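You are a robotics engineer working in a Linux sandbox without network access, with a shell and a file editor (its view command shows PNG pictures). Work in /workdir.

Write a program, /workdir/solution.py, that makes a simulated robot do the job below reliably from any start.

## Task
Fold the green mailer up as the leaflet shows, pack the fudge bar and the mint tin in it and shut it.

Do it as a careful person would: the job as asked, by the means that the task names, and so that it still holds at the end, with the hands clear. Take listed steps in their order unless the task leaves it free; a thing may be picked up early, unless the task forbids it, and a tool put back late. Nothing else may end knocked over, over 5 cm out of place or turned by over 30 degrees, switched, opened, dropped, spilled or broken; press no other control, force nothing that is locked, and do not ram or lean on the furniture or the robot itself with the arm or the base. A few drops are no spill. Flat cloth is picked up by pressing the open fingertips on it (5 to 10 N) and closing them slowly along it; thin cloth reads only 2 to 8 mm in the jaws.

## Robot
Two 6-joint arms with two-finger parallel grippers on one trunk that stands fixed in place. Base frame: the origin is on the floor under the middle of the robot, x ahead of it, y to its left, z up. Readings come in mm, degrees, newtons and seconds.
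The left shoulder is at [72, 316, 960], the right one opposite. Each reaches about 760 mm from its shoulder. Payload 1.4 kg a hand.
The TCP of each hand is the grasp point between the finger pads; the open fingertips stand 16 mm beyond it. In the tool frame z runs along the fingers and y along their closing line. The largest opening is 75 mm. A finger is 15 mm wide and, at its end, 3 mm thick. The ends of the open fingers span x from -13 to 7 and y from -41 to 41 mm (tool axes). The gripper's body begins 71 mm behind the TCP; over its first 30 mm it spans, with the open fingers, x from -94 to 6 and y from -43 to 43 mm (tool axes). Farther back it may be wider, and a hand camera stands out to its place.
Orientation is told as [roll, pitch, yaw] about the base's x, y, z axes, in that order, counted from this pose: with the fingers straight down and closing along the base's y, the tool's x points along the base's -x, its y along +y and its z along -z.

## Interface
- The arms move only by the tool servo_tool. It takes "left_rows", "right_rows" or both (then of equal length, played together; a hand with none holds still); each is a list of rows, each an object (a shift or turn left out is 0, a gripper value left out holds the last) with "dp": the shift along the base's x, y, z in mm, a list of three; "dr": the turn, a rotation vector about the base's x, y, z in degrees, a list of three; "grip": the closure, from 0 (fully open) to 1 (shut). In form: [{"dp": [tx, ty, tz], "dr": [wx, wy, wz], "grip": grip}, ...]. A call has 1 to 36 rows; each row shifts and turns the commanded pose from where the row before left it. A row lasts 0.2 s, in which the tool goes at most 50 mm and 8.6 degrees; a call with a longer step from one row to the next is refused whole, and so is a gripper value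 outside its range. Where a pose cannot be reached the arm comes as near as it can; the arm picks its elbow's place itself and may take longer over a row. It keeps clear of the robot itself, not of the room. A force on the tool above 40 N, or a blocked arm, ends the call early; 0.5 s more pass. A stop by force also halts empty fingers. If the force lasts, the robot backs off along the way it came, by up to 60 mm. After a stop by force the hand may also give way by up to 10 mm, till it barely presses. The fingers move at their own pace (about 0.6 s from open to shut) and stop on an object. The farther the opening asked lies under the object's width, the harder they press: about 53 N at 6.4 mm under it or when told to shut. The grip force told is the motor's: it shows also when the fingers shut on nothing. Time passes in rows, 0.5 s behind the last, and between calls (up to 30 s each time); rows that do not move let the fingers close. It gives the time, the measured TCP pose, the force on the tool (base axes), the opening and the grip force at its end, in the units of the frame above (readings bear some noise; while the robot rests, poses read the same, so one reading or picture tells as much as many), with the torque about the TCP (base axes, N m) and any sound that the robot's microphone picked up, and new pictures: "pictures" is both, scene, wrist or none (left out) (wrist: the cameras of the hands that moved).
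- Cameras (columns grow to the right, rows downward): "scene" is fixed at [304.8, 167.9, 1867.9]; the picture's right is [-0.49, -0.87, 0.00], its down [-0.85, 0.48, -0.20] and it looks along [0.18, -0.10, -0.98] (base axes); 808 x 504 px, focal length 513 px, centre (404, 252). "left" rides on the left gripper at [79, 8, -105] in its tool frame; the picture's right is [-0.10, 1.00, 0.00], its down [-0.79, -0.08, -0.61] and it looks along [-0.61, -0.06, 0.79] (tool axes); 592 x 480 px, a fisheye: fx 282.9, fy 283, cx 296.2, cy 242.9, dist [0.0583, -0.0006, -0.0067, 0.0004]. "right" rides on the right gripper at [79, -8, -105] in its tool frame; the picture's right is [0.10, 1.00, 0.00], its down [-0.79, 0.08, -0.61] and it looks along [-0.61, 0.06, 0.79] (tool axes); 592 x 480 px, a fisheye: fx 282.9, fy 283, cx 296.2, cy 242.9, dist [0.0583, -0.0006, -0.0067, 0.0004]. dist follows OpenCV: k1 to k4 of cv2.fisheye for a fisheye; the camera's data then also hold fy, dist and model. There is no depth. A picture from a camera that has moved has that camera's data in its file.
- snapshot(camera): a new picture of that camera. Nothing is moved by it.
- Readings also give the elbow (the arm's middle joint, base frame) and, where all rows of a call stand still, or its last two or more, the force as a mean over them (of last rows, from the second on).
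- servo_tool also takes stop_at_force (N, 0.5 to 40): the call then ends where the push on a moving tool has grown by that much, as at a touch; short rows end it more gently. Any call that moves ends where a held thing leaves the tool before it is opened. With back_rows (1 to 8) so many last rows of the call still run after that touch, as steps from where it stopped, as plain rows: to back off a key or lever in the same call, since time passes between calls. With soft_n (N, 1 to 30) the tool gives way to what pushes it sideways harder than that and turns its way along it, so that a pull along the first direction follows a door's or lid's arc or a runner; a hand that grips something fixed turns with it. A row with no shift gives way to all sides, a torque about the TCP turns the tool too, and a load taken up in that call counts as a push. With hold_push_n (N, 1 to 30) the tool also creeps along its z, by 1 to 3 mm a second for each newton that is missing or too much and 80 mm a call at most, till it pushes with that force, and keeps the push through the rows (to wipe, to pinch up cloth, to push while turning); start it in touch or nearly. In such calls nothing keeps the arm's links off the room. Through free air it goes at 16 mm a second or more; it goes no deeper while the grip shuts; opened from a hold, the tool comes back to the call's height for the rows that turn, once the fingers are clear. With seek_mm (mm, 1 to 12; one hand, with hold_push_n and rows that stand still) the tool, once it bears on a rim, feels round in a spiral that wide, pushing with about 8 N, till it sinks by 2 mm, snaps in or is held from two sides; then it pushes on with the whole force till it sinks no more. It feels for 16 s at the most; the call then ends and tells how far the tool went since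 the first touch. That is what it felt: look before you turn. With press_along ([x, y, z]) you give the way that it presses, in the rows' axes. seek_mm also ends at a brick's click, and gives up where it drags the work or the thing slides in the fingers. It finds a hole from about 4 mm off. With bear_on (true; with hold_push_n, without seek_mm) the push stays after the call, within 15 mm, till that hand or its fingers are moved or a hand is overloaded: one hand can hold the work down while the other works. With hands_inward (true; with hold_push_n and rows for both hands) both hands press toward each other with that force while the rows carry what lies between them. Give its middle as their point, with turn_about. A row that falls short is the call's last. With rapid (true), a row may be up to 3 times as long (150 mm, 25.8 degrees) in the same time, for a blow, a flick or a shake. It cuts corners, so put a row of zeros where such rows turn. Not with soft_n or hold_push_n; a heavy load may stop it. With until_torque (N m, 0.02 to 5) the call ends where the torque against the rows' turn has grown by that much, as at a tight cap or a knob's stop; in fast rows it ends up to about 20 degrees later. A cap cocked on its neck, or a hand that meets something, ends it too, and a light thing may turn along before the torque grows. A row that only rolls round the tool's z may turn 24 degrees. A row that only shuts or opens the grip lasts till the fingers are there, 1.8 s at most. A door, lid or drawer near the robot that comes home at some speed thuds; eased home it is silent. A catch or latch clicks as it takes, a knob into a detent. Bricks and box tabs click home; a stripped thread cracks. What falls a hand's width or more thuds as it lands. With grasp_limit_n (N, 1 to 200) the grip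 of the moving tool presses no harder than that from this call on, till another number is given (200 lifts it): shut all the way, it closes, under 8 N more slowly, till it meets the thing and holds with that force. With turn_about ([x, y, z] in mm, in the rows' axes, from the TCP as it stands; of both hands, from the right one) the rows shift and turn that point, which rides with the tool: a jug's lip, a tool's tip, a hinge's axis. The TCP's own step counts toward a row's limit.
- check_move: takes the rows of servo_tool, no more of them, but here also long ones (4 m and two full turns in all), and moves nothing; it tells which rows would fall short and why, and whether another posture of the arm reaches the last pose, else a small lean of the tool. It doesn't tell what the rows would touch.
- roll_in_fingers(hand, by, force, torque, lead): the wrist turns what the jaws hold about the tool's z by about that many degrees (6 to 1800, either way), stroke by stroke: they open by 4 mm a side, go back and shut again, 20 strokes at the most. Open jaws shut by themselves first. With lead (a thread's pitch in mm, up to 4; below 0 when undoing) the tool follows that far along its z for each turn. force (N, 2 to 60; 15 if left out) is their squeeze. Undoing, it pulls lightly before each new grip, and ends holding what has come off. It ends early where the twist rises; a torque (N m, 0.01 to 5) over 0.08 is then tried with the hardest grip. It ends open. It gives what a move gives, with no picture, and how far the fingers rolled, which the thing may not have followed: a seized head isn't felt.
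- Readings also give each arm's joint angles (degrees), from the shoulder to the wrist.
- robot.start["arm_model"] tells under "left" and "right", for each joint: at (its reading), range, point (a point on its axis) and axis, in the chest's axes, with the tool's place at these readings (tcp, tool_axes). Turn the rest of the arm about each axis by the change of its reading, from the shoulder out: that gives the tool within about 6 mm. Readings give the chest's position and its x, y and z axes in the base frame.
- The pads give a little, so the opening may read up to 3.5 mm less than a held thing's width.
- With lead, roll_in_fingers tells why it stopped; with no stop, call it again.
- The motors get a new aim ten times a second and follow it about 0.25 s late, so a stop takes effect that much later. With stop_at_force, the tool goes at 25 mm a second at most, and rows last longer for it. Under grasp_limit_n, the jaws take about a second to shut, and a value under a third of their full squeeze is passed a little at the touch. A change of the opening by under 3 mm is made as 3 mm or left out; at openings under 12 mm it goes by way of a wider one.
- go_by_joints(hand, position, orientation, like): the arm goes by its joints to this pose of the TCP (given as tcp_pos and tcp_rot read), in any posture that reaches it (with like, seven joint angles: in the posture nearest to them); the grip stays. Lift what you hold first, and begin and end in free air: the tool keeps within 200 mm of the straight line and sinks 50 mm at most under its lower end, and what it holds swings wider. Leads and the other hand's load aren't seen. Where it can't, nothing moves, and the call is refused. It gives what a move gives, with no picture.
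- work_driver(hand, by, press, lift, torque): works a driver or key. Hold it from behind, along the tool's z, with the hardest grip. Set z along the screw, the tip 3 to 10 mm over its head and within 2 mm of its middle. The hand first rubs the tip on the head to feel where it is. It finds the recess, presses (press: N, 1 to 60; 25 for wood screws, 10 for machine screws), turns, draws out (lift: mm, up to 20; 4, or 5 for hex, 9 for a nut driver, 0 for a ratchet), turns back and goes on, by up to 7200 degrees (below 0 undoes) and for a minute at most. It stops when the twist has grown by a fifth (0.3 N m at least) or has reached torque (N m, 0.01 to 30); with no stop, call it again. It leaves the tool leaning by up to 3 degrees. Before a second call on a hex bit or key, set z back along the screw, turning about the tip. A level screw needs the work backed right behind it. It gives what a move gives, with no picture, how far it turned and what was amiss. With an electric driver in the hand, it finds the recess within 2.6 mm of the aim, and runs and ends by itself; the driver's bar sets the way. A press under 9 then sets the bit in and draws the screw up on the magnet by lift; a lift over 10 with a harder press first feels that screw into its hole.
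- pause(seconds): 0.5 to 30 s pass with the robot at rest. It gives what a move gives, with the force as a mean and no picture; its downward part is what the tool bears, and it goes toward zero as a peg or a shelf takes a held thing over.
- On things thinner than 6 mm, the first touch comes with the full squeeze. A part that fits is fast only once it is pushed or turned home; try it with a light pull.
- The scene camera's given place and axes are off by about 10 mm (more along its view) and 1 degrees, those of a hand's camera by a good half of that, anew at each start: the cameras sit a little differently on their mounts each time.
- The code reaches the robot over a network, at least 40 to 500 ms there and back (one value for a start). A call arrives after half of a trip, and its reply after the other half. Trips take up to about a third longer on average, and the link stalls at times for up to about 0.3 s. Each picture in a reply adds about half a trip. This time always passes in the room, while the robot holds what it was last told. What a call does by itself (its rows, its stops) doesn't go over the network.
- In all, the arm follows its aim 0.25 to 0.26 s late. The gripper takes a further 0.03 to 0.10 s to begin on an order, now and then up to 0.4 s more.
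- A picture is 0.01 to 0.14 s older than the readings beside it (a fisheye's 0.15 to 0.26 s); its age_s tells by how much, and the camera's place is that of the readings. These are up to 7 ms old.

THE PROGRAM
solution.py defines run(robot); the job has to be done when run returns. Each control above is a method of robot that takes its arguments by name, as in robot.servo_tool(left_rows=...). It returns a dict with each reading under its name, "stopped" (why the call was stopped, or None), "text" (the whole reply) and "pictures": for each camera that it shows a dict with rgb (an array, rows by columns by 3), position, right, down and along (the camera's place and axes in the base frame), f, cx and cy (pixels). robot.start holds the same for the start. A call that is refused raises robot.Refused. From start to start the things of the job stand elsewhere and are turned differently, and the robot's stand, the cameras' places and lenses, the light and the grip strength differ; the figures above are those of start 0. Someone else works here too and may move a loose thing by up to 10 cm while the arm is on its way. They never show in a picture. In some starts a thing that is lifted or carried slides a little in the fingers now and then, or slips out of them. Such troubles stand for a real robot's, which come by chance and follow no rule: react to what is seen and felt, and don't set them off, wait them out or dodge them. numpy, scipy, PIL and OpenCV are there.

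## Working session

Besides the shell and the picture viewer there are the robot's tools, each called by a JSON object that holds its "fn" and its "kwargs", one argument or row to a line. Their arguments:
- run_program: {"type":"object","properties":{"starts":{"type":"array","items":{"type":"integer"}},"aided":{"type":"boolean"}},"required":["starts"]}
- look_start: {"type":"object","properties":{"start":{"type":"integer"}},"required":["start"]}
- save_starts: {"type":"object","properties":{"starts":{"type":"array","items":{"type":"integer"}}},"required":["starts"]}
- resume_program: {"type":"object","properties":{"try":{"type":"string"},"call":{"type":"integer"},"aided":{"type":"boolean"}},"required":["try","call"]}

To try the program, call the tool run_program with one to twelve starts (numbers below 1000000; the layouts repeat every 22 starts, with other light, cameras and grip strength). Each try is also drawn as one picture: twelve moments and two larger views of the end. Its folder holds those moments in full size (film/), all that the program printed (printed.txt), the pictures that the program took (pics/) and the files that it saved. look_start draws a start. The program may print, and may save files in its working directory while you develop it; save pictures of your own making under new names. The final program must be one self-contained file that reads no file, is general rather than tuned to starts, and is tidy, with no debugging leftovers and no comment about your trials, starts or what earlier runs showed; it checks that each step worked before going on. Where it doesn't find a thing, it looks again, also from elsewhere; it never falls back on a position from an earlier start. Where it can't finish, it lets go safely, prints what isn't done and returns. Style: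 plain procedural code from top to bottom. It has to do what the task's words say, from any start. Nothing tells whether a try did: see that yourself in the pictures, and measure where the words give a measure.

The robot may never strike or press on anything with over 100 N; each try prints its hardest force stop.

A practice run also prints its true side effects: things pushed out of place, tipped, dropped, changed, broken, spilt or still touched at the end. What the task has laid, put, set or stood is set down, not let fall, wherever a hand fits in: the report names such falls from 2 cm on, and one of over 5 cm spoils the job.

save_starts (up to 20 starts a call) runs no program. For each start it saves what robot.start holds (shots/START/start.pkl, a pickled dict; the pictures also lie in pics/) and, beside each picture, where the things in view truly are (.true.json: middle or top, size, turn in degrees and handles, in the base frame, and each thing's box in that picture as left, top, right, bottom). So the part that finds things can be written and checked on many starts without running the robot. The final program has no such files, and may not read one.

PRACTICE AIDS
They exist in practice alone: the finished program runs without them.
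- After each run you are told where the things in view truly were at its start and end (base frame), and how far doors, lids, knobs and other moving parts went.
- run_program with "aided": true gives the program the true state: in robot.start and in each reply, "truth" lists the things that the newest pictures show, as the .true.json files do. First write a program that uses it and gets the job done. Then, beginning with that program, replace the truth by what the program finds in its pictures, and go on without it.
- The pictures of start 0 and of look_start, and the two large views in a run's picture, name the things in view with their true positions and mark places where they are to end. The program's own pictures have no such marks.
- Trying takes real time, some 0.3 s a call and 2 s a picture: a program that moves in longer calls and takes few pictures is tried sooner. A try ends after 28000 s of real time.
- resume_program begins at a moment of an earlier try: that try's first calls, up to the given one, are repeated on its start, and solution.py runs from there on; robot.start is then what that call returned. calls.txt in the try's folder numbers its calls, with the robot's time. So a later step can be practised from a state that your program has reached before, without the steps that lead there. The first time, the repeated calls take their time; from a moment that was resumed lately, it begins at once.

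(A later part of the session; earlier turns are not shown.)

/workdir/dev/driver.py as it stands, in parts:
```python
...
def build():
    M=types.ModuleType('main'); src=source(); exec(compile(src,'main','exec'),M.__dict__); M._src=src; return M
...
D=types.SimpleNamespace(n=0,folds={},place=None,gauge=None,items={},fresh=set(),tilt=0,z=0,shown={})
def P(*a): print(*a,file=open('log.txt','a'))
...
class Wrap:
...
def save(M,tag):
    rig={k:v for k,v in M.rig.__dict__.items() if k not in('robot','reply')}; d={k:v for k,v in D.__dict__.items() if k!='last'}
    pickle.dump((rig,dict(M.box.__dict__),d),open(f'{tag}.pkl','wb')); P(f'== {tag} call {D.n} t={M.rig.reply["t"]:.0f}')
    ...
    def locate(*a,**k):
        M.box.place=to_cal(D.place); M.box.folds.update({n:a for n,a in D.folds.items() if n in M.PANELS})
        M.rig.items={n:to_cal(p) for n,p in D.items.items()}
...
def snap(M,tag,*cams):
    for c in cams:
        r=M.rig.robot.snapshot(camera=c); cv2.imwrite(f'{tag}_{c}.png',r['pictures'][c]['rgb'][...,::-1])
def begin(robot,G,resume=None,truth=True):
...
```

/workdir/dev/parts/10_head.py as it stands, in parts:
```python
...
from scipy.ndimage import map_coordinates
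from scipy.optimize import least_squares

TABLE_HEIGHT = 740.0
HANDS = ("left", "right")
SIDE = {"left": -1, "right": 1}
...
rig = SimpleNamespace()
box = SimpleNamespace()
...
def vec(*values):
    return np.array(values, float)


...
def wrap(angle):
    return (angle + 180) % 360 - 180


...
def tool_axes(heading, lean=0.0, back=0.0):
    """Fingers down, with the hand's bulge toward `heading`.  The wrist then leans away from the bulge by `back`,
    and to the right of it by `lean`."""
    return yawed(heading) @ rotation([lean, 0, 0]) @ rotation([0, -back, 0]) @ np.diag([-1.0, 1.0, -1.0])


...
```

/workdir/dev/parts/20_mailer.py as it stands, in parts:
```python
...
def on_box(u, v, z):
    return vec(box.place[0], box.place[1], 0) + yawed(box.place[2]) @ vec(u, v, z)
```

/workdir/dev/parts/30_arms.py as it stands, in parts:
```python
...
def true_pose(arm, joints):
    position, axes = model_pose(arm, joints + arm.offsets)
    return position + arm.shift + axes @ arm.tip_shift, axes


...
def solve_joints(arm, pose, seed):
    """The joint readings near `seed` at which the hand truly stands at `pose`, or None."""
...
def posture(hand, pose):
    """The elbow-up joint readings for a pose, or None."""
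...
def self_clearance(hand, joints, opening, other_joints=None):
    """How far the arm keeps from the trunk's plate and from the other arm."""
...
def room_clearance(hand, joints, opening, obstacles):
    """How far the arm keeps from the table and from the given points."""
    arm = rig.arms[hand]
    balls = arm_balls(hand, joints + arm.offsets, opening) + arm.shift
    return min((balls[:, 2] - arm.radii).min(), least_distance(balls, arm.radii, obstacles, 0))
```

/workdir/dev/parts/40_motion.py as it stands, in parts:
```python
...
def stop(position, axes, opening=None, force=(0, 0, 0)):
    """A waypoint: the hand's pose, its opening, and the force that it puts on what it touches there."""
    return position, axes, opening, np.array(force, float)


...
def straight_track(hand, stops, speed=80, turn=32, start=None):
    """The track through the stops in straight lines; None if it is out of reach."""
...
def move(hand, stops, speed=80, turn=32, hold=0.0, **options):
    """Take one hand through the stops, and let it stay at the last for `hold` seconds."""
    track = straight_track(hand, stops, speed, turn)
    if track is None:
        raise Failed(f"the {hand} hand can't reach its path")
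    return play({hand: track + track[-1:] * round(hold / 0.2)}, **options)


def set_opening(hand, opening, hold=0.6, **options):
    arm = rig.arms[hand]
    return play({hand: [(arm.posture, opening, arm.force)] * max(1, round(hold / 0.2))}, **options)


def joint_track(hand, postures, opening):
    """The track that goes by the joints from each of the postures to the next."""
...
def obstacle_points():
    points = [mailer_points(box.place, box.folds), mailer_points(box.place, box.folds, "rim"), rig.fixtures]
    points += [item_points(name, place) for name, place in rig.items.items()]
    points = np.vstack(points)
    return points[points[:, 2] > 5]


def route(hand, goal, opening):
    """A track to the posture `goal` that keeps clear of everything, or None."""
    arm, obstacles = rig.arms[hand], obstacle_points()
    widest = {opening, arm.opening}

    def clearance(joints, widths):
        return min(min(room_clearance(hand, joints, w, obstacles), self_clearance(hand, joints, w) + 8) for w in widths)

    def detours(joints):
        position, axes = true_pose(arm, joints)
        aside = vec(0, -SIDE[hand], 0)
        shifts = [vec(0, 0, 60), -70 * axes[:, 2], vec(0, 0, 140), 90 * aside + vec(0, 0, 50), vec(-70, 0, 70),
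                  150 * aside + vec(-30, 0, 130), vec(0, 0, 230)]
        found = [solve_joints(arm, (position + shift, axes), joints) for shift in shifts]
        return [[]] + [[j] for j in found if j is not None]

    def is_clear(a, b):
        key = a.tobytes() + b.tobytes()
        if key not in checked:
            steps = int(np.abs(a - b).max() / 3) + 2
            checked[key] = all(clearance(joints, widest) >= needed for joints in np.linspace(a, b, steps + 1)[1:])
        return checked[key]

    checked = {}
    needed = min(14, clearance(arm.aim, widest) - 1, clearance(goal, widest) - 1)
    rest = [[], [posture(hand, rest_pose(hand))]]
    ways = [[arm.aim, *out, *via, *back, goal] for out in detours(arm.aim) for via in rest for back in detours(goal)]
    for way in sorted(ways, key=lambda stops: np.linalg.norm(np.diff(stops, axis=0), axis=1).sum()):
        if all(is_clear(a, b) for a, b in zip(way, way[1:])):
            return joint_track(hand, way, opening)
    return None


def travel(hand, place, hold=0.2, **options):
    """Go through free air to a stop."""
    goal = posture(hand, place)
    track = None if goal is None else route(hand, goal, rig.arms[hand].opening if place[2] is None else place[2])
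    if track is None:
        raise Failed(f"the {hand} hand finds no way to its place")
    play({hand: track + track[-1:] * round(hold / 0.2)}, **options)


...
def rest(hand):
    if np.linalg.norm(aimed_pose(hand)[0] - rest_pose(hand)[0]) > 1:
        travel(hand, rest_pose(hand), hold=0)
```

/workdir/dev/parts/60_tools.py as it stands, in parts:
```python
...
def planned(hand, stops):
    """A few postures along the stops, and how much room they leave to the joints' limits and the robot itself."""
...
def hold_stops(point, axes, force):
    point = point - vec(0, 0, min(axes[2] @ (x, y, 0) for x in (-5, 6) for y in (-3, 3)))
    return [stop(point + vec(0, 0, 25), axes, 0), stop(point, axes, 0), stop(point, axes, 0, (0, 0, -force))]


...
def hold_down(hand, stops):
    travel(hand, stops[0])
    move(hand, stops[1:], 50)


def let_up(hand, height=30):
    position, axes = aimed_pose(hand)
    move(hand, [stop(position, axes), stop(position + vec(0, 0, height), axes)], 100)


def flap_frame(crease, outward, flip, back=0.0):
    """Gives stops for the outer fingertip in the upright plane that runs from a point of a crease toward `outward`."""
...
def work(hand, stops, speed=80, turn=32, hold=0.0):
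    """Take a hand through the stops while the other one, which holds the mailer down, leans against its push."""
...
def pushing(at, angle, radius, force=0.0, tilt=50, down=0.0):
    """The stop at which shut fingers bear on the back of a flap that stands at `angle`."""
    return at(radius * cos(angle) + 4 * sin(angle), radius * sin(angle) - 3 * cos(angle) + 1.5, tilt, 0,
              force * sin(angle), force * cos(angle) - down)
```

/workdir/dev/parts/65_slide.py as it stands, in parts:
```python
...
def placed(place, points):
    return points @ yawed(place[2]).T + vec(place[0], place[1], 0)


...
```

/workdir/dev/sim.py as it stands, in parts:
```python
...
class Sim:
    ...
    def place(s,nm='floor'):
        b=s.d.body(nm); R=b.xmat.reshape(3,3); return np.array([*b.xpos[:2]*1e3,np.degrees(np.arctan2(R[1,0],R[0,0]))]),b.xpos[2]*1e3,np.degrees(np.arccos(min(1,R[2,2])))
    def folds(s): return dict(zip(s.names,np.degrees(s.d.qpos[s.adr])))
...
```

```bash
cd /workdir; cat runs/$(ls runs | tail -1)/log.txt | cut -c1-200; tail -5 runs/$(ls runs | tail -1)/printed.txt
```

```text
74 work:850 l @28,-131,66 e3,0,-4 F0,1,-1 w0 r @26,20,1 e1,4,-5 F-0,4,16 w0 box401,58,174 F=9 
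75 let_up:828 r @27,17,73 e2,1,-2 F6,3,1 w0 box401,58,174/z6,t6 
76 run:10 r @23,308,39 e-2,0,4 F0,-0,1 w0 
77 run:12 l @25,-45,32 e-0,0,2 F5,1,1 w0 
78 run:12 l @27,-46,4 e2,-1,-1 F-1,-1,16 w0 box401,58,174 
79 run:13 r @25,277,-0 e-0,9,-3 F2,5,2 w0 box401,59,174 
80 work:850 r @32,38,39 e7,4,-4 F1,4,1 w0 l @28,-46,4 e3,-1,-1 F-1,-2,13 w0 box402,60,174/z1,t0 B=117 
81 work:850 r @32,26,30 e7,4,-4 F2,5,7 w0 l @27,-46,4 e2,-1,-1 F-1,-3,12 w0 box402,60,174 rbe=-6 B=138 lbe=-6 
guard 85.66079033763162
82 work:850 r @25,146,39 e0,-0,-1 F2,-2,-0 w0 l @28,-46,4 e3,-1,-2 F-0,-1,15 w0 rbe=-1 B=77 
83 run:18 l @25,-149,51 e-0,2,1 F2,2,1 w0 lbe=-1 
== back call 83 t=211
  File "solution.py", line 22, in run
    travel(o,stop(hs[1][0]+vec(0,0,250),hs[1][1],0)); move(o,hs[:1],150); move(o,hs[1:],50)
    ~~~~~~^^^^^^^^^^^^^^^^^^^^^^^^^^^^^^^^^^^^^^^^^^
  File "main", line 430, in travel
main.Failed: the right hand finds no way to its place
```

```bash
cd /workdir; python3 - <<'E'
s=open('dev/parts/40_motion.py').read()
i=s.index('def route'); j=s.index('def travel')
s=s[:i]+'''def route(hand, goal, opening):
    """A track to the posture `goal` that keeps clear of everything, or None."""
    arm, obstacles = rig.arms[hand], obstacle_points()
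    widths = {opening, arm.opening}

    def clearance(joints):
        return min(min(room_clearance(hand, joints, w, obstacles), self_clearance(hand, joints, w) + 8) for w in widths)

    def is_clear(a, b):
        ends = [(nodes[i], room) for i, room in enumerate(room_at_ends) if i in (a, b)]
        return all(clearance(joints) >= min([14] + [room - 1 + 0.3 * np.abs(joints - end).max() for end, room in ends])
                   for joints in np.linspace(nodes[a], nodes[b], int(np.abs(nodes[a] - nodes[b]).max() / 2.5) + 4)[1:-1])

    nodes, aside = [arm.posture, goal], vec(0, -SIDE[hand], 0)
    room_at_ends = [clearance(joints) for joints in nodes]
    for end in nodes[:2]:
        position, axes = true_pose(arm, end)
        places = [position - d * axes[:, 2] for d in (40, 100)] + [position + vec(0, 0, d) for d in (50, 120)]
        places += [vec(*position[:2], z) + d * aside + vec(x, 0, 0)
                   for z in (position[2] + 40, 200, 275) for d in (0, 110, 220) for x in (0, -80)]
        nodes += [solve_joints(arm, (place, axes), end) for place in places]
        nodes += [posture(hand, (place, tool_axes(0, 0, back))) for place in places[4:] for back in (0, 30) if place[2] > 190]
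    nodes = np.array(nodes[:2] + [joints for joints in nodes[2:] if joints is not None and clearance(joints) > 14])
    costs, checked = np.linalg.norm((nodes[:, None] - nodes) * vec(1, 1, 1, 0.7, 0.7, 0.4), axis=2) + 4, set()
    for _ in range(400):
        before = dijkstra(costs, indices=0, return_predecessors=True)[1]
        if before[1] < 0:
            break
        way = [1]
        while way[0] != 0:
            way.insert(0, before[way[0]])
        for a, b in zip(way, way[1:]):
            if (a, b) not in checked and not is_clear(a, b):
                costs[a, b] = costs[b, a] = 0
                break
            checked.add((a, b))
        else:
            return joint_track(hand, list(nodes[way]), opening)
    return None


'''+s[j:]
open('dev/parts/40_motion.py','w').write(s)
s=open('dev/parts/10_head.py').read()
s=s.replace("from scipy.optimize import least_squares\n","from scipy.optimize import least_squares\nfrom scipy.sparse.csgraph import dijkstra\n")
open('dev/parts/10_head.py','w').write(s)
E
cat >> dev/driver.py <<'E'
def offline(state,G):
    M=build(); rig,box,d=pickle.load(open(f'/workdir/runs/{state}.pkl','rb')); M.rig.__dict__.update(rig); M.box.__dict__.update(box); D.__dict__.update(d)
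    G.update({k:v for k,v in M.__dict__.items() if k[0]!='_' and k!='run'}); return M
E
cat > /tmp/t1.py <<'E'
import sys; sys.path.insert(0,'/workdir/dev')
from driver import *
M=offline('031_start4/back',globals()); print(box.folds, box.place)
o='right'; u=25
print(rig.arms[o].limits)
hs=hold_stops(on_box(u,10,3),tool_axes(box.place[2]+90+90*SIDE[o],SIDE[o]*4),18)
for z in (0,25,100,200,250,280):
    j=posture(o,(hs[1][0]+vec(0,0,z),hs[1][1])); print(z,j, j is not None and (room_clearance(o,j,0,obstacle_points()),self_clearance(o,j,0)))
t=time.time(); tr=route(o,posture(o,hs[0]),0); print(time.time()-t, tr and len(tr))
for j,_,_ in (tr or [])[::2]: print(true_pose(rig.arms[o],j)[0],true_pose(rig.arms[o],j)[1][:,2],round(room_clearance(o,j,0,obstacle_points())))
E
python3 /tmp/t1.py
```

```text
{'floor': 0.0, 'front': 10.3, 'back': 77.2, 'lid': 1.0, 'tuck': 1.0, 'left front ear': 0.0, 'left back ear': -1.0, 'left wing': 0.1, 'left outer': -0.0, 'left top': 0.0, 'left inner': 0.0, 'right front ear': 0.0, 'right back ear': -1.0, 'right wing': 0.1, 'right outer': 0.0, 'right top': -0.0, 'right inner': 0.0} [408.6  67.6 175.3]
[[-148.  173.]
 [ -88.  118.]
 [   2.  175.]
 [ -88.   88.]
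 [   2.  178.]
 [-118.  118.]]
0 [43.5 63.6 57.3 58.2 90.  51.1] (np.float64(1.7231702086240333), np.float64(111.00635880666746))
25 [43.5 61.3 55.8 61.9 90.  51.1] (np.float64(10.989142439966876), np.float64(112.10000000000002))
100 [43.5 57.9 45.3 75.9 90.  51.1] (np.float64(25.68483943072085), np.float64(112.10000000000002))
200 None False
250 None False
280 None False
2.3213438987731934 19
[381.1 -74.9  69.7] [ 0.1  0.8 -0.6] 63
[392.6 -72.3 134.6] [ 0.1  0.8 -0.6] 50
[389.5 -73.  204.3] [ 0.1  0.8 -0.6] 37
[370.5 -77.3 275. ] [ 0.1  0.8 -0.6] 63
[362.2 -32.7 252.9] [-0.   0.6 -0.8] 22
[343.8   8.3 230.4] [-0.1  0.4 -0.9] 22
[317.9  44.  209.4] [-0.   0.2 -1. ] 46
[321.8  64.7 167.5] [ 0.   0.1 -1. ] 40
[355.7  67.   99.3] [ 0.   0.1 -1. ] 30
[382.8  59.7  28.2] [ 0.   0.1 -1. ] 11
```

```bash
cd /workdir
cat > solution.py <<'E'
import sys; sys.path.insert(0,'/workdir/dev')
from driver import *
def run(robot):
    M=begin(robot,globals(),'031_start4/back')
    h,o='left','right'; yaw=box.place[2]; u=-25*np.sign(cos(yaw))
    fr=flap_frame(on_box(u,-FLOOR_V,0),box.place[2]-90,SIDE[h])
    hs=hold_stops(on_box(u,10,3),tool_axes(box.place[2]+90+90*SIDE[o],SIDE[o]*4),18)
    hold_down(o,hs)
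    move(h,[fr(WALL+14,3,55,0),fr(WALL-15,3,55,0)],100)
    work(h,[pushing(fr,a,47,6,55) for a in(25,45,65,85,105,122)],100)
    work(h,[pushing(fr,141,47,10,55,2)],60,hold=5)
    P('guard',self_clearance(h,rig.arms[h].aim,0))
    work(h,[pushing(fr,a,47,0,55) for a in(120,95,70)]+[fr(70,60,50,0)],100)
    let_up(o,75); locate(); save(M,'walls'); rest(h)
    # turn
    a=box.folds['front']; ax=lambda yaw:tool_axes(yaw+90+90*SIDE[o],-SIDE[o]*(90-a))
    loc=vec(0,-FLOOR_V-30*cos(a),30*sin(a)); d=ax(box.place[2])[:,2]
    g=on_box(*loc)
    move(o,[stop(g-48*d,ax(box.place[2]),40),stop(g,ax(box.place[2]),40)],100)
    set_opening(o,0,1.2,grasp_limit_n=15)
    goal=vec(410,0,-90); st=[]
    for s in np.linspace(0,1,9):
        pl=box.place+s*vec(*(goal-box.place)[:2],wrap(goal[2]-box.place[2])); st.append(stop(placed(pl,loc)+vec(0,0,6),ax(pl[2])))
    st.append(stop(placed(pl,loc),ax(pl[2])))
    move(o,st,100,40); set_opening(o,40); move(o,[stop(st[-1][0]-55*st[-1][1][:,2],st[-1][1])],100); locate(); rest(o); save(M,'B')
    snap(M,'B','scene','left','right')
E
```

```text
(no output)
```

{"fn": "resume_program", "kwargs": {
  "try": "031_start4",
  "call": 83,
  "aided": true
}}

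```text
start 4: the program crashed; ended at 242 s after 8 calls; force stops 0; side effects: none; picture: runs/032_start4/film.png
truly, at the start (base frame, mm): green mailer middle [424.0, 114.0, 741.0], turned 94.0 degrees; fudge bar middle [496.0, 361.0, 749.0], turned 72.0 degrees; green mailer inside top [420.0, 114.0, 743.0], turned 94.0 degrees; mint tin middle [425.0, -365.0, 749.0], turned 31.0 degrees; chocolate mousse middle [300.0, -650.0, 769.0], turned -90.0 degrees; green mailer right inner wall middle [409.0, 308.0, 741.0], turned to 0.0 degrees (shut 90.0, open 0.0); green mailer right wall top middle [412.0, 274.0, 741.0], turned to 0.0 degrees (shut 90.0, open 0.0); green mailer right back ear middle [329.0, 223.0, 741.0], turned to 0.0 degrees (shut 90.0, open 0.0); green mailer right lid wing middle [241.0, 207.0, 741.0], turned to 0.0 degrees (shut 90.0, open 0.0); pistachio mousse middle [300.0, -725.0, 769.0], turned -90.0 degrees; green mailer right outer wall middle [414.0, 239.0, 741.0], turned to 0.0 degrees (shut 90.0, open 0.0); green mailer right front ear middle [502.0, 235.0, 741.0], turned to -0.0 degrees (shut 90.0, open 0.0); raspberry mousse middle [300.0, -800.0, 769.0], turned -90.0 degrees; red napkin middle [491.0, -750.0, 762.0], its own corners [[414.0, -772.0, 745.0], [484.0, -844.0, 741.0], [566.0, -836.0, 772.0], [409.0, -635.0, 744.0]], 18% lying open; green mailer lid middle [250.0, 102.0, 741.0], turned to -0.0 degrees (shut 90.0, open 0.0)
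truly, at the end (base frame, mm): green mailer middle [402.0, 59.0, 741.0], turned 174.0 degrees; fudge bar middle [496.0, 361.0, 749.0], turned 72.0 degrees; green mailer inside top [401.0, 55.0, 743.0], turned 174.0 degrees; mint tin middle [425.0, -365.0, 749.0], turned 31.0 degrees; green mailer lid middle [393.0, -24.0, 856.0], turned to 1.0 degrees (shut 90.0, open 0.0); green mailer back wall middle [395.0, -4.0, 772.0], turned to 76.5 degrees (shut 90.0, open 0.0); green mailer front wall middle [408.0, 121.0, 772.0], turned to 79.9 degrees (shut 90.0, open 0.0); green mailer right lid wing middle [288.0, -13.0, 857.0], turned to 0.1 degrees (shut 90.0, open 0.0); green mailer right back ear middle [281.0, 7.0, 771.0], turned to -1.0 degrees (shut 90.0, open 0.0); green mailer right front ear middle [294.0, 133.0, 771.0], turned to -1.2 degrees (shut 90.0, open 0.0); green mailer right outer wall middle [277.0, 72.0, 742.0], turned to 0.0 degrees (shut 90.0, open 0.0); green mailer tuck flap middle [391.0, -41.0, 937.0], turned to 1.0 degrees (shut 90.0, open 0.0); green mailer left lid wing middle [498.0, -35.0, 857.0], turned to 0.1 degrees (shut 90.0, open 0.0); green mailer right wall top middle [243.0, 76.0, 742.0], turned to -0.0 degrees (shut 90.0, open 0.0); green mailer left back ear middle [509.0, -16.0, 771.0], turned to -1.0 degrees (shut 90.0, open 0.0); green mailer left front ear middle [522.0, 109.0, 771.0], turned to -1.2 degrees (shut 90.0, open 0.0)
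truly, parts that move: green mailer right inner wall turns from 90 (shut) to 0 (open) degrees: 0 at the start, 0 to 0 on the way, 0 at the end; green mailer right wall top turns from 90 (shut) to 0 (open) degrees: 0 at the start, 0 to 0 on the way, -0 at the end; green mailer right back ear turns from 90 (shut) to 0 (open) degrees: 0 at the start, -5.8 to 0 on the way, -1 at the end; green mailer right lid wing turns from 90 (shut) to 0 (open) degrees: 0 at the start, 0 to 0.1 on the way, 0.1 at the end; green mailer right outer wall turns from 90 (shut) to 0 (open) degrees: 0 at the start, 0 to 0.7 on the way, 0 at the end; green mailer right front ear turns from 90 (shut) to 0 (open) degrees: -0 at the start, -5.5 to -0 on the way, -1.2 at the end; green mailer lid turns from 90 (shut) to 0 (open) degrees: -0 at the start, -1.3 to 1 on the way, 1 at the end; green mailer front wall turns from 90 (shut) to 0 (open) degrees: 13.7 at the start, 8.9 to 137.6 on the way, 79.9 at the end
Traceback (most recent call last):
  File "solution.py", line 19, in run
    move(o,[stop(g-48*d,ax(box.place[2]),40),stop(g,ax(box.place[2]),40)],100)
    ~~~~^^^^^^^^^^^^^^^^^^^^^^^^^^^^^^^^^^^^^^^^^^^^^^^^^^^^^^^^^^^^^^^^^^^^^^
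  File "main", line 366, in move
main.Failed: the right hand can't reach its path
```

```bash
cd /workdir; cat runs/$(ls runs | tail -1)/log.txt | cut -c1-200
```

```text
84 hold_down:831 r @25,8,34 e0,-2,6 F-0,0,2 w0 
85 hold_down:832 r @28,13,0 e3,3,-3 F1,2,14 w0 
86 run:9 l @22,-110,4 e-3,-5,1 F-2,-3,-0 w0 
87 work:859 l @25,-39,35 e0,-4,-8 F-6,-7,-2 w0 r @31,11,0 e6,1,-3 F3,6,16 w0 box402,59,174 F=119 
88 work:859 l @26,-30,27 e1,-8,-6 F-0,-7,7 w0 r @31,11,0 e6,1,-3 F-0,4,15 w0 rfe=-6 F=138 lfe=-6 
guard -2.305652784235704
89 work:859 l @27,-124,58 e2,2,-2 F3,1,-0 w0 r @29,12,0 e4,2,-3 F0,2,16 w0 rfe=-1 F=80 lfe=-1 
90 let_up:837 r @28,11,75 e3,1,-3 F4,5,-2 w0 
== walls call 90 t=239
91 run:14 l @137,-253,189 e-3,0,-1 F0,0,-1 w0 
```

```bash
cd /workdir; cat > solution.py <<'E'
import sys; sys.path.insert(0,'/workdir/dev')
from driver import *
def run(robot):
    M=begin(robot,globals(),'032_start4/walls')
    h,o='left','right'; yaw=box.place[2]; u=-45*np.sign(cos(yaw)); rest(h)
    a=93; ax=lambda yaw:tool_axes(yaw+90+90*SIDE[o],-SIDE[o]*(90-a))
    loc=vec(u,-FLOOR_V-32*cos(a),32*sin(a)); d=ax(box.place[2])[:,2]
    g=on_box(*loc)
    move(o,[stop(g-48*d,ax(box.place[2]),50),stop(g,ax(box.place[2]),50)],100)
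    set_opening(o,0,1.2,grasp_limit_n=15)
    goal=vec(410,0,-90); st=[]
    for s in np.linspace(0,1,9):
        pl=box.place+s*vec(*(goal-box.place)[:2],wrap(goal[2]-box.place[2])); st.append(stop(placed(pl,loc)+vec(0,0,3),ax(pl[2])))
    st.append(stop(placed(pl,loc),ax(pl[2])))
    move(o,st,100,40); set_opening(o,50); move(o,[stop(st[-1][0]-55*st[-1][1][:,2],st[-1][1])],100); locate(); rest(o); locate(); save(M,'B')
    snap(M,'B','scene','left','right')
E
```

```text
(no output)
```

{"fn": "resume_program", "kwargs": {
  "try": "032_start4",
  "call": 90,
  "aided": true
}}

```text
start 4: the program crashed; ended at 243 s after 1 calls; force stops 0; side effects: none; picture: runs/033_start4/film.png
truly, at the start (base frame, mm): green mailer middle [424.0, 114.0, 741.0], turned 94.0 degrees; fudge bar middle [496.0, 361.0, 749.0], turned 72.0 degrees; green mailer inside top [420.0, 114.0, 743.0], turned 94.0 degrees; mint tin middle [425.0, -365.0, 749.0], turned 31.0 degrees; chocolate mousse middle [300.0, -650.0, 769.0], turned -90.0 degrees; green mailer right inner wall middle [409.0, 308.0, 741.0], turned to 0.0 degrees (shut 90.0, open 0.0); green mailer right wall top middle [412.0, 274.0, 741.0], turned to 0.0 degrees (shut 90.0, open 0.0); green mailer right back ear middle [329.0, 223.0, 741.0], turned to 0.0 degrees (shut 90.0, open 0.0); green mailer right lid wing middle [241.0, 207.0, 741.0], turned to 0.0 degrees (shut 90.0, open 0.0); pistachio mousse middle [300.0, -725.0, 769.0], turned -90.0 degrees; green mailer right outer wall middle [414.0, 239.0, 741.0], turned to 0.0 degrees (shut 90.0, open 0.0); green mailer right front ear middle [502.0, 235.0, 741.0], turned to -0.0 degrees (shut 90.0, open 0.0); raspberry mousse middle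 [300.0, -800.0, 769.0], turned -90.0 degrees; red napkin middle [491.0, -750.0, 762.0], its own corners [[414.0, -772.0, 745.0], [484.0, -844.0, 741.0], [566.0, -836.0, 772.0], [409.0, -635.0, 744.0]], 18% lying open; green mailer lid middle [250.0, 102.0, 741.0], turned to -0.0 degrees (shut 90.0, open 0.0)
truly, at the end (base frame, mm): green mailer middle [402.0, 59.0, 741.0], turned 174.0 degrees; fudge bar middle [496.0, 361.0, 749.0], turned 72.0 degrees; green mailer inside top [401.0, 55.0, 743.0], turned 174.0 degrees; mint tin middle [425.0, -365.0, 749.0], turned 31.0 degrees; green mailer lid middle [393.0, -24.0, 856.0], turned to 1.0 degrees (shut 90.0, open 0.0); green mailer back wall middle [395.0, -4.0, 772.0], turned to 76.5 degrees (shut 90.0, open 0.0); green mailer front wall middle [408.0, 121.0, 772.0], turned to 79.9 degrees (shut 90.0, open 0.0); green mailer right lid wing middle [288.0, -13.0, 857.0], turned to 0.1 degrees (shut 90.0, open 0.0); green mailer right back ear middle [281.0, 7.0, 771.0], turned to -1.0 degrees (shut 90.0, open 0.0); green mailer right front ear middle [294.0, 133.0, 771.0], turned to -1.2 degrees (shut 90.0, open 0.0); green mailer right outer wall middle [277.0, 72.0, 742.0], turned to 0.0 degrees (shut 90.0, open 0.0); green mailer tuck flap middle [391.0, -41.0, 937.0], turned to 1.0 degrees (shut 90.0, open 0.0); green mailer left lid wing middle [498.0, -35.0, 857.0], turned to 0.1 degrees (shut 90.0, open 0.0); green mailer right wall top middle [243.0, 76.0, 742.0], turned to -0.0 degrees (shut 90.0, open 0.0); green mailer left back ear middle [509.0, -16.0, 771.0], turned to -1.0 degrees (shut 90.0, open 0.0); green mailer left front ear middle [522.0, 109.0, 771.0], turned to -1.2 degrees (shut 90.0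, open 0.0)
truly, parts that move: green mailer right inner wall turns from 90 (shut) to 0 (open) degrees: 0 at the start, 0 to 0 on the way, 0 at the end; green mailer right wall top turns from 90 (shut) to 0 (open) degrees: 0 at the start, 0 to 0 on the way, -0 at the end; green mailer right back ear turns from 90 (shut) to 0 (open) degrees: 0 at the start, -1 to 0 on the way, -1 at the end; green mailer right lid wing turns from 90 (shut) to 0 (open) degrees: 0 at the start, 0 to 0.1 on the way, 0.1 at the end; green mailer right outer wall turns from 90 (shut) to 0 (open) degrees: 0 at the start, 0 to 0 on the way, 0 at the end; green mailer right front ear turns from 90 (shut) to 0 (open) degrees: -0 at the start, -5.5 to -0 on the way, -1.2 at the end; green mailer lid turns from 90 (shut) to 0 (open) degrees: -0 at the start, -0 to 1 on the way, 1 at the end; green mailer front wall turns from 90 (shut) to 0 (open) degrees: 10.3 at the start, 10.3 to 137.6 on the way, 79.9 at the end
Traceback (most recent call last):
  File "solution.py", line 9, in run
    move(o,[stop(g-48*d,ax(box.place[2]),50),stop(g,ax(box.place[2]),50)],100)
    ~~~~^^^^^^^^^^^^^^^^^^^^^^^^^^^^^^^^^^^^^^^^^^^^^^^^^^^^^^^^^^^^^^^^^^^^^^
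  File "main", line 366, in move
main.Failed: the right hand can't reach its path
```

```bash
cd /workdir; R=runs/$(ls runs | tail -1); cat $R/log.txt | cut -c1-200; cat dev/mont.py | head -20
```

```text
91 run:5 l @136,-253,190 e-4,-0,-0 F-1,1,0 w0 
import sys
from PIL import Image
# mont.py out cols scale files...   (file may end with :l,t,r,b)
out,cols,sc=sys.argv[1],int(sys.argv[2]),float(sys.argv[3])
ims=[]
for f in sys.argv[4:]:
    f,*c=f.split(':'); im=Image.open(f).convert('RGB')
    if c: im=im.crop(tuple(map(int,c[0].split(','))))
    ims.append(im.resize((int(im.width*sc),int(im.height*sc)),Image.LANCZOS))
W=max(i.width for i in ims);H=max(i.height for i in ims)
o=Image.new('RGB',(W*cols,H*((len(ims)+cols-1)//cols)))
for j,im in enumerate(ims): o.paste(im,((j%cols)*W,(j//cols)*H))
o.save(out)
```

```bash
cd /workdir; cat > /tmp/t1.py <<'E'
import sys; sys.path.insert(0,'/workdir/dev')
from driver import *
M=offline('032_start4/walls',globals()); o='right'; yaw=box.place[2]
for a in (93,100,105):
  for u in (45,65):
    ax=lambda yaw:tool_axes(yaw+90+90*SIDE[o],-SIDE[o]*(90-a)); loc=vec(u,-FLOOR_V-32*cos(a),32*sin(a)); d=ax(yaw)[:,2]; g=on_box(*loc)
    st=[stop(g-45*d,ax(yaw),50),stop(g,ax(yaw),50)]; goal=vec(410,0,-90)
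    t0=straight_track(o,st)
    for s in np.linspace(0,1,9):
        pl=box.place+s*vec(*(goal-box.place)[:2],wrap(goal[2]-box.place[2])); st.append(stop(placed(pl,loc)+vec(0,0,3),ax(pl[2])))
    print(a,u,t0 is not None,planned(o,st)[1], ax(yaw)[:,2])
E
python3 /tmp/t1.py
```

```text
93 45 False -inf [ 0.   0.1 -1. ]
93 65 False -inf [ 0.   0.1 -1. ]
100 45 True 42.2615051004023 [ 0.   0.2 -1. ]
100 65 True 50.721049632994976 [ 0.   0.2 -1. ]
105 45 True 34.86513007021284 [ 0.   0.3 -1. ]
105 65 True 39.71158803977488 [ 0.   0.3 -1. ]
```

```bash
cd /workdir; sed -i 's/a=93; ax/a=100; ax/; s/g-48\*d/g-45*d/; s/st\[-1\]\[0\]-55/st[-1][0]-50/' solution.py
```

```text
(no output)
```

{"fn": "resume_program", "kwargs": {
  "try": "032_start4",
  "call": 90,
  "aided": true
}}

```text
start 4: the program ran to its end; ended at 264 s after 10 calls; force stops 0; side effects: none; picture: runs/034_start4/film.png
truly, at the start (base frame, mm): green mailer middle [424.0, 114.0, 741.0], turned 94.0 degrees; fudge bar middle [496.0, 361.0, 749.0], turned 72.0 degrees; green mailer inside top [420.0, 114.0, 743.0], turned 94.0 degrees; mint tin middle [425.0, -365.0, 749.0], turned 31.0 degrees; chocolate mousse middle [300.0, -650.0, 769.0], turned -90.0 degrees; green mailer right inner wall middle [409.0, 308.0, 741.0], turned to 0.0 degrees (shut 90.0, open 0.0); green mailer right wall top middle [412.0, 274.0, 741.0], turned to 0.0 degrees (shut 90.0, open 0.0); green mailer right back ear middle [329.0, 223.0, 741.0], turned to 0.0 degrees (shut 90.0, open 0.0); green mailer right lid wing middle [241.0, 207.0, 741.0], turned to 0.0 degrees (shut 90.0, open 0.0); pistachio mousse middle [300.0, -725.0, 769.0], turned -90.0 degrees; green mailer right outer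 wall middle [414.0, 239.0, 741.0], turned to 0.0 degrees (shut 90.0, open 0.0); green mailer right front ear middle [502.0, 235.0, 741.0], turned to -0.0 degrees (shut 90.0, open 0.0); raspberry mousse middle [300.0, -800.0, 769.0], turned -90.0 degrees; red napkin middle [491.0, -750.0, 762.0], its own corners [[414.0, -772.0, 745.0], [484.0, -844.0, 741.0], [566.0, -836.0, 772.0], [409.0, -635.0, 744.0]], 18% lying open; green mailer lid middle [250.0, 102.0, 741.0], turned to -0.0 degrees (shut 90.0, open 0.0)
truly, at the end (base frame, mm): green mailer middle [401.0, 9.0, 741.0], turned -92.0 degrees; fudge bar middle [496.0, 361.0, 749.0], turned 72.0 degrees; green mailer inside top [405.0, 9.0, 743.0], turned -92.0 degrees; mint tin middle [425.0, -365.0, 749.0], turned 31.0 degrees; green mailer left inner wall middle [406.0, 203.0, 742.0], turned to -0.0 degrees (shut 90.0, open 0.0); green mailer left front ear middle [342.0, 125.0, 771.0], turned to -1.0 degrees (shut 90.0, open 0.0); green mailer right inner wall middle [396.0, -185.0, 742.0], turned to 0.0 degrees (shut 90.0, open 0.0); green mailer left wall top middle [405.0, 169.0, 742.0], turned to 0.0 degrees (shut 90.0, open 0.0); green mailer right front ear middle [336.0, -105.0, 771.0], turned to -1.0 degrees (shut 90.0, open 0.0); green mailer right wall top middle [397.0, -151.0, 742.0], turned to -0.0 degrees (shut 90.0, open 0.0); green mailer left outer wall middle [404.0, 134.0, 742.0], turned to 0.0 degrees (shut 90.0, open 0.0); green mailer left lid wing middle [509.0, 111.0, 849.0], turned to 0.1 degrees (shut 90.0, open 0.0); green mailer right outer wall middle [398.0, -116.0, 742.0], turned to 0.0 degrees (shut 90.0, open 0.0); green mailer left back ear middle [473.0, 122.0, 769.0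], turned to -0.8 degrees (shut 90.0, open 0.0); green mailer right lid wing middle [503.0, -99.0, 849.0], turned to 0.1 degrees (shut 90.0, open 0.0); green mailer right back ear middle [467.0, -108.0, 769.0], turned to -1.0 degrees (shut 90.0, open 0.0)
truly, parts that move: green mailer right inner wall turns from 90 (shut) to 0 (open) degrees: 0 at the start, 0 to 0 on the way, 0 at the end; green mailer right wall top turns from 90 (shut) to 0 (open) degrees: 0 at the start, 0 to 0 on the way, -0 at the end; green mailer right back ear turns from 90 (shut) to 0 (open) degrees: 0 at the start, -1 to 0 on the way, -1 at the end; green mailer right lid wing turns from 90 (shut) to 0 (open) degrees: 0 at the start, 0 to 0.1 on the way, 0.1 at the end; green mailer right outer wall turns from 90 (shut) to 0 (open) degrees: 0 at the start, 0 to 0 on the way, 0 at the end; green mailer right front ear turns from 90 (shut) to 0 (open) degrees: -0 at the start, -1.2 to -0 on the way, -1 at the end; green mailer lid turns from 90 (shut) to 0 (open) degrees: -0 at the start, -0.5 to 1 on the way, -0.5 at the end; green mailer back wall turns from 90 (shut) to 0 (open) degrees: 76.5 at the start, 65.9 to 76.5 on the way, 65.9 at the end
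```

```bash
cd /workdir; R=runs/$(ls runs | tail -1); cat $R/log.txt | cut -c1-200; python3 dev/mont.py /tmp/m.png 3 0.8 $R/B_scene.png:100,0,700,480 $R/B_left.png $R/B_right.png
```

```text
91 run:5 l @137,-252,189 e-3,0,-1 F-3,1,2 w0 
92 run:9 r @43,-62,50 e-2,-11,18 F6,8,3 w50 box402,59,174/z1,t0 F=62 
93 run:10 r @45,-51,48 e-0,0,17 F0,1,5 w6 box403,48,175 B=72 F=86 
94 run:15 r @43,105,42 e3,-10,11 F-1,-3,3 w3 box401,9,-92 B=66 F=100 
95 run:15 r @42,113,36 e2,-3,5 F-0,-1,1 w50 F=80 
96 run:15 r @35,114,79 e3,-0,-2 F-3,-4,-1 w50 
97 run:15 r @347,-111,192 e-1,3,2 F-2,3,2 w50 
== B call 97 t=262
```

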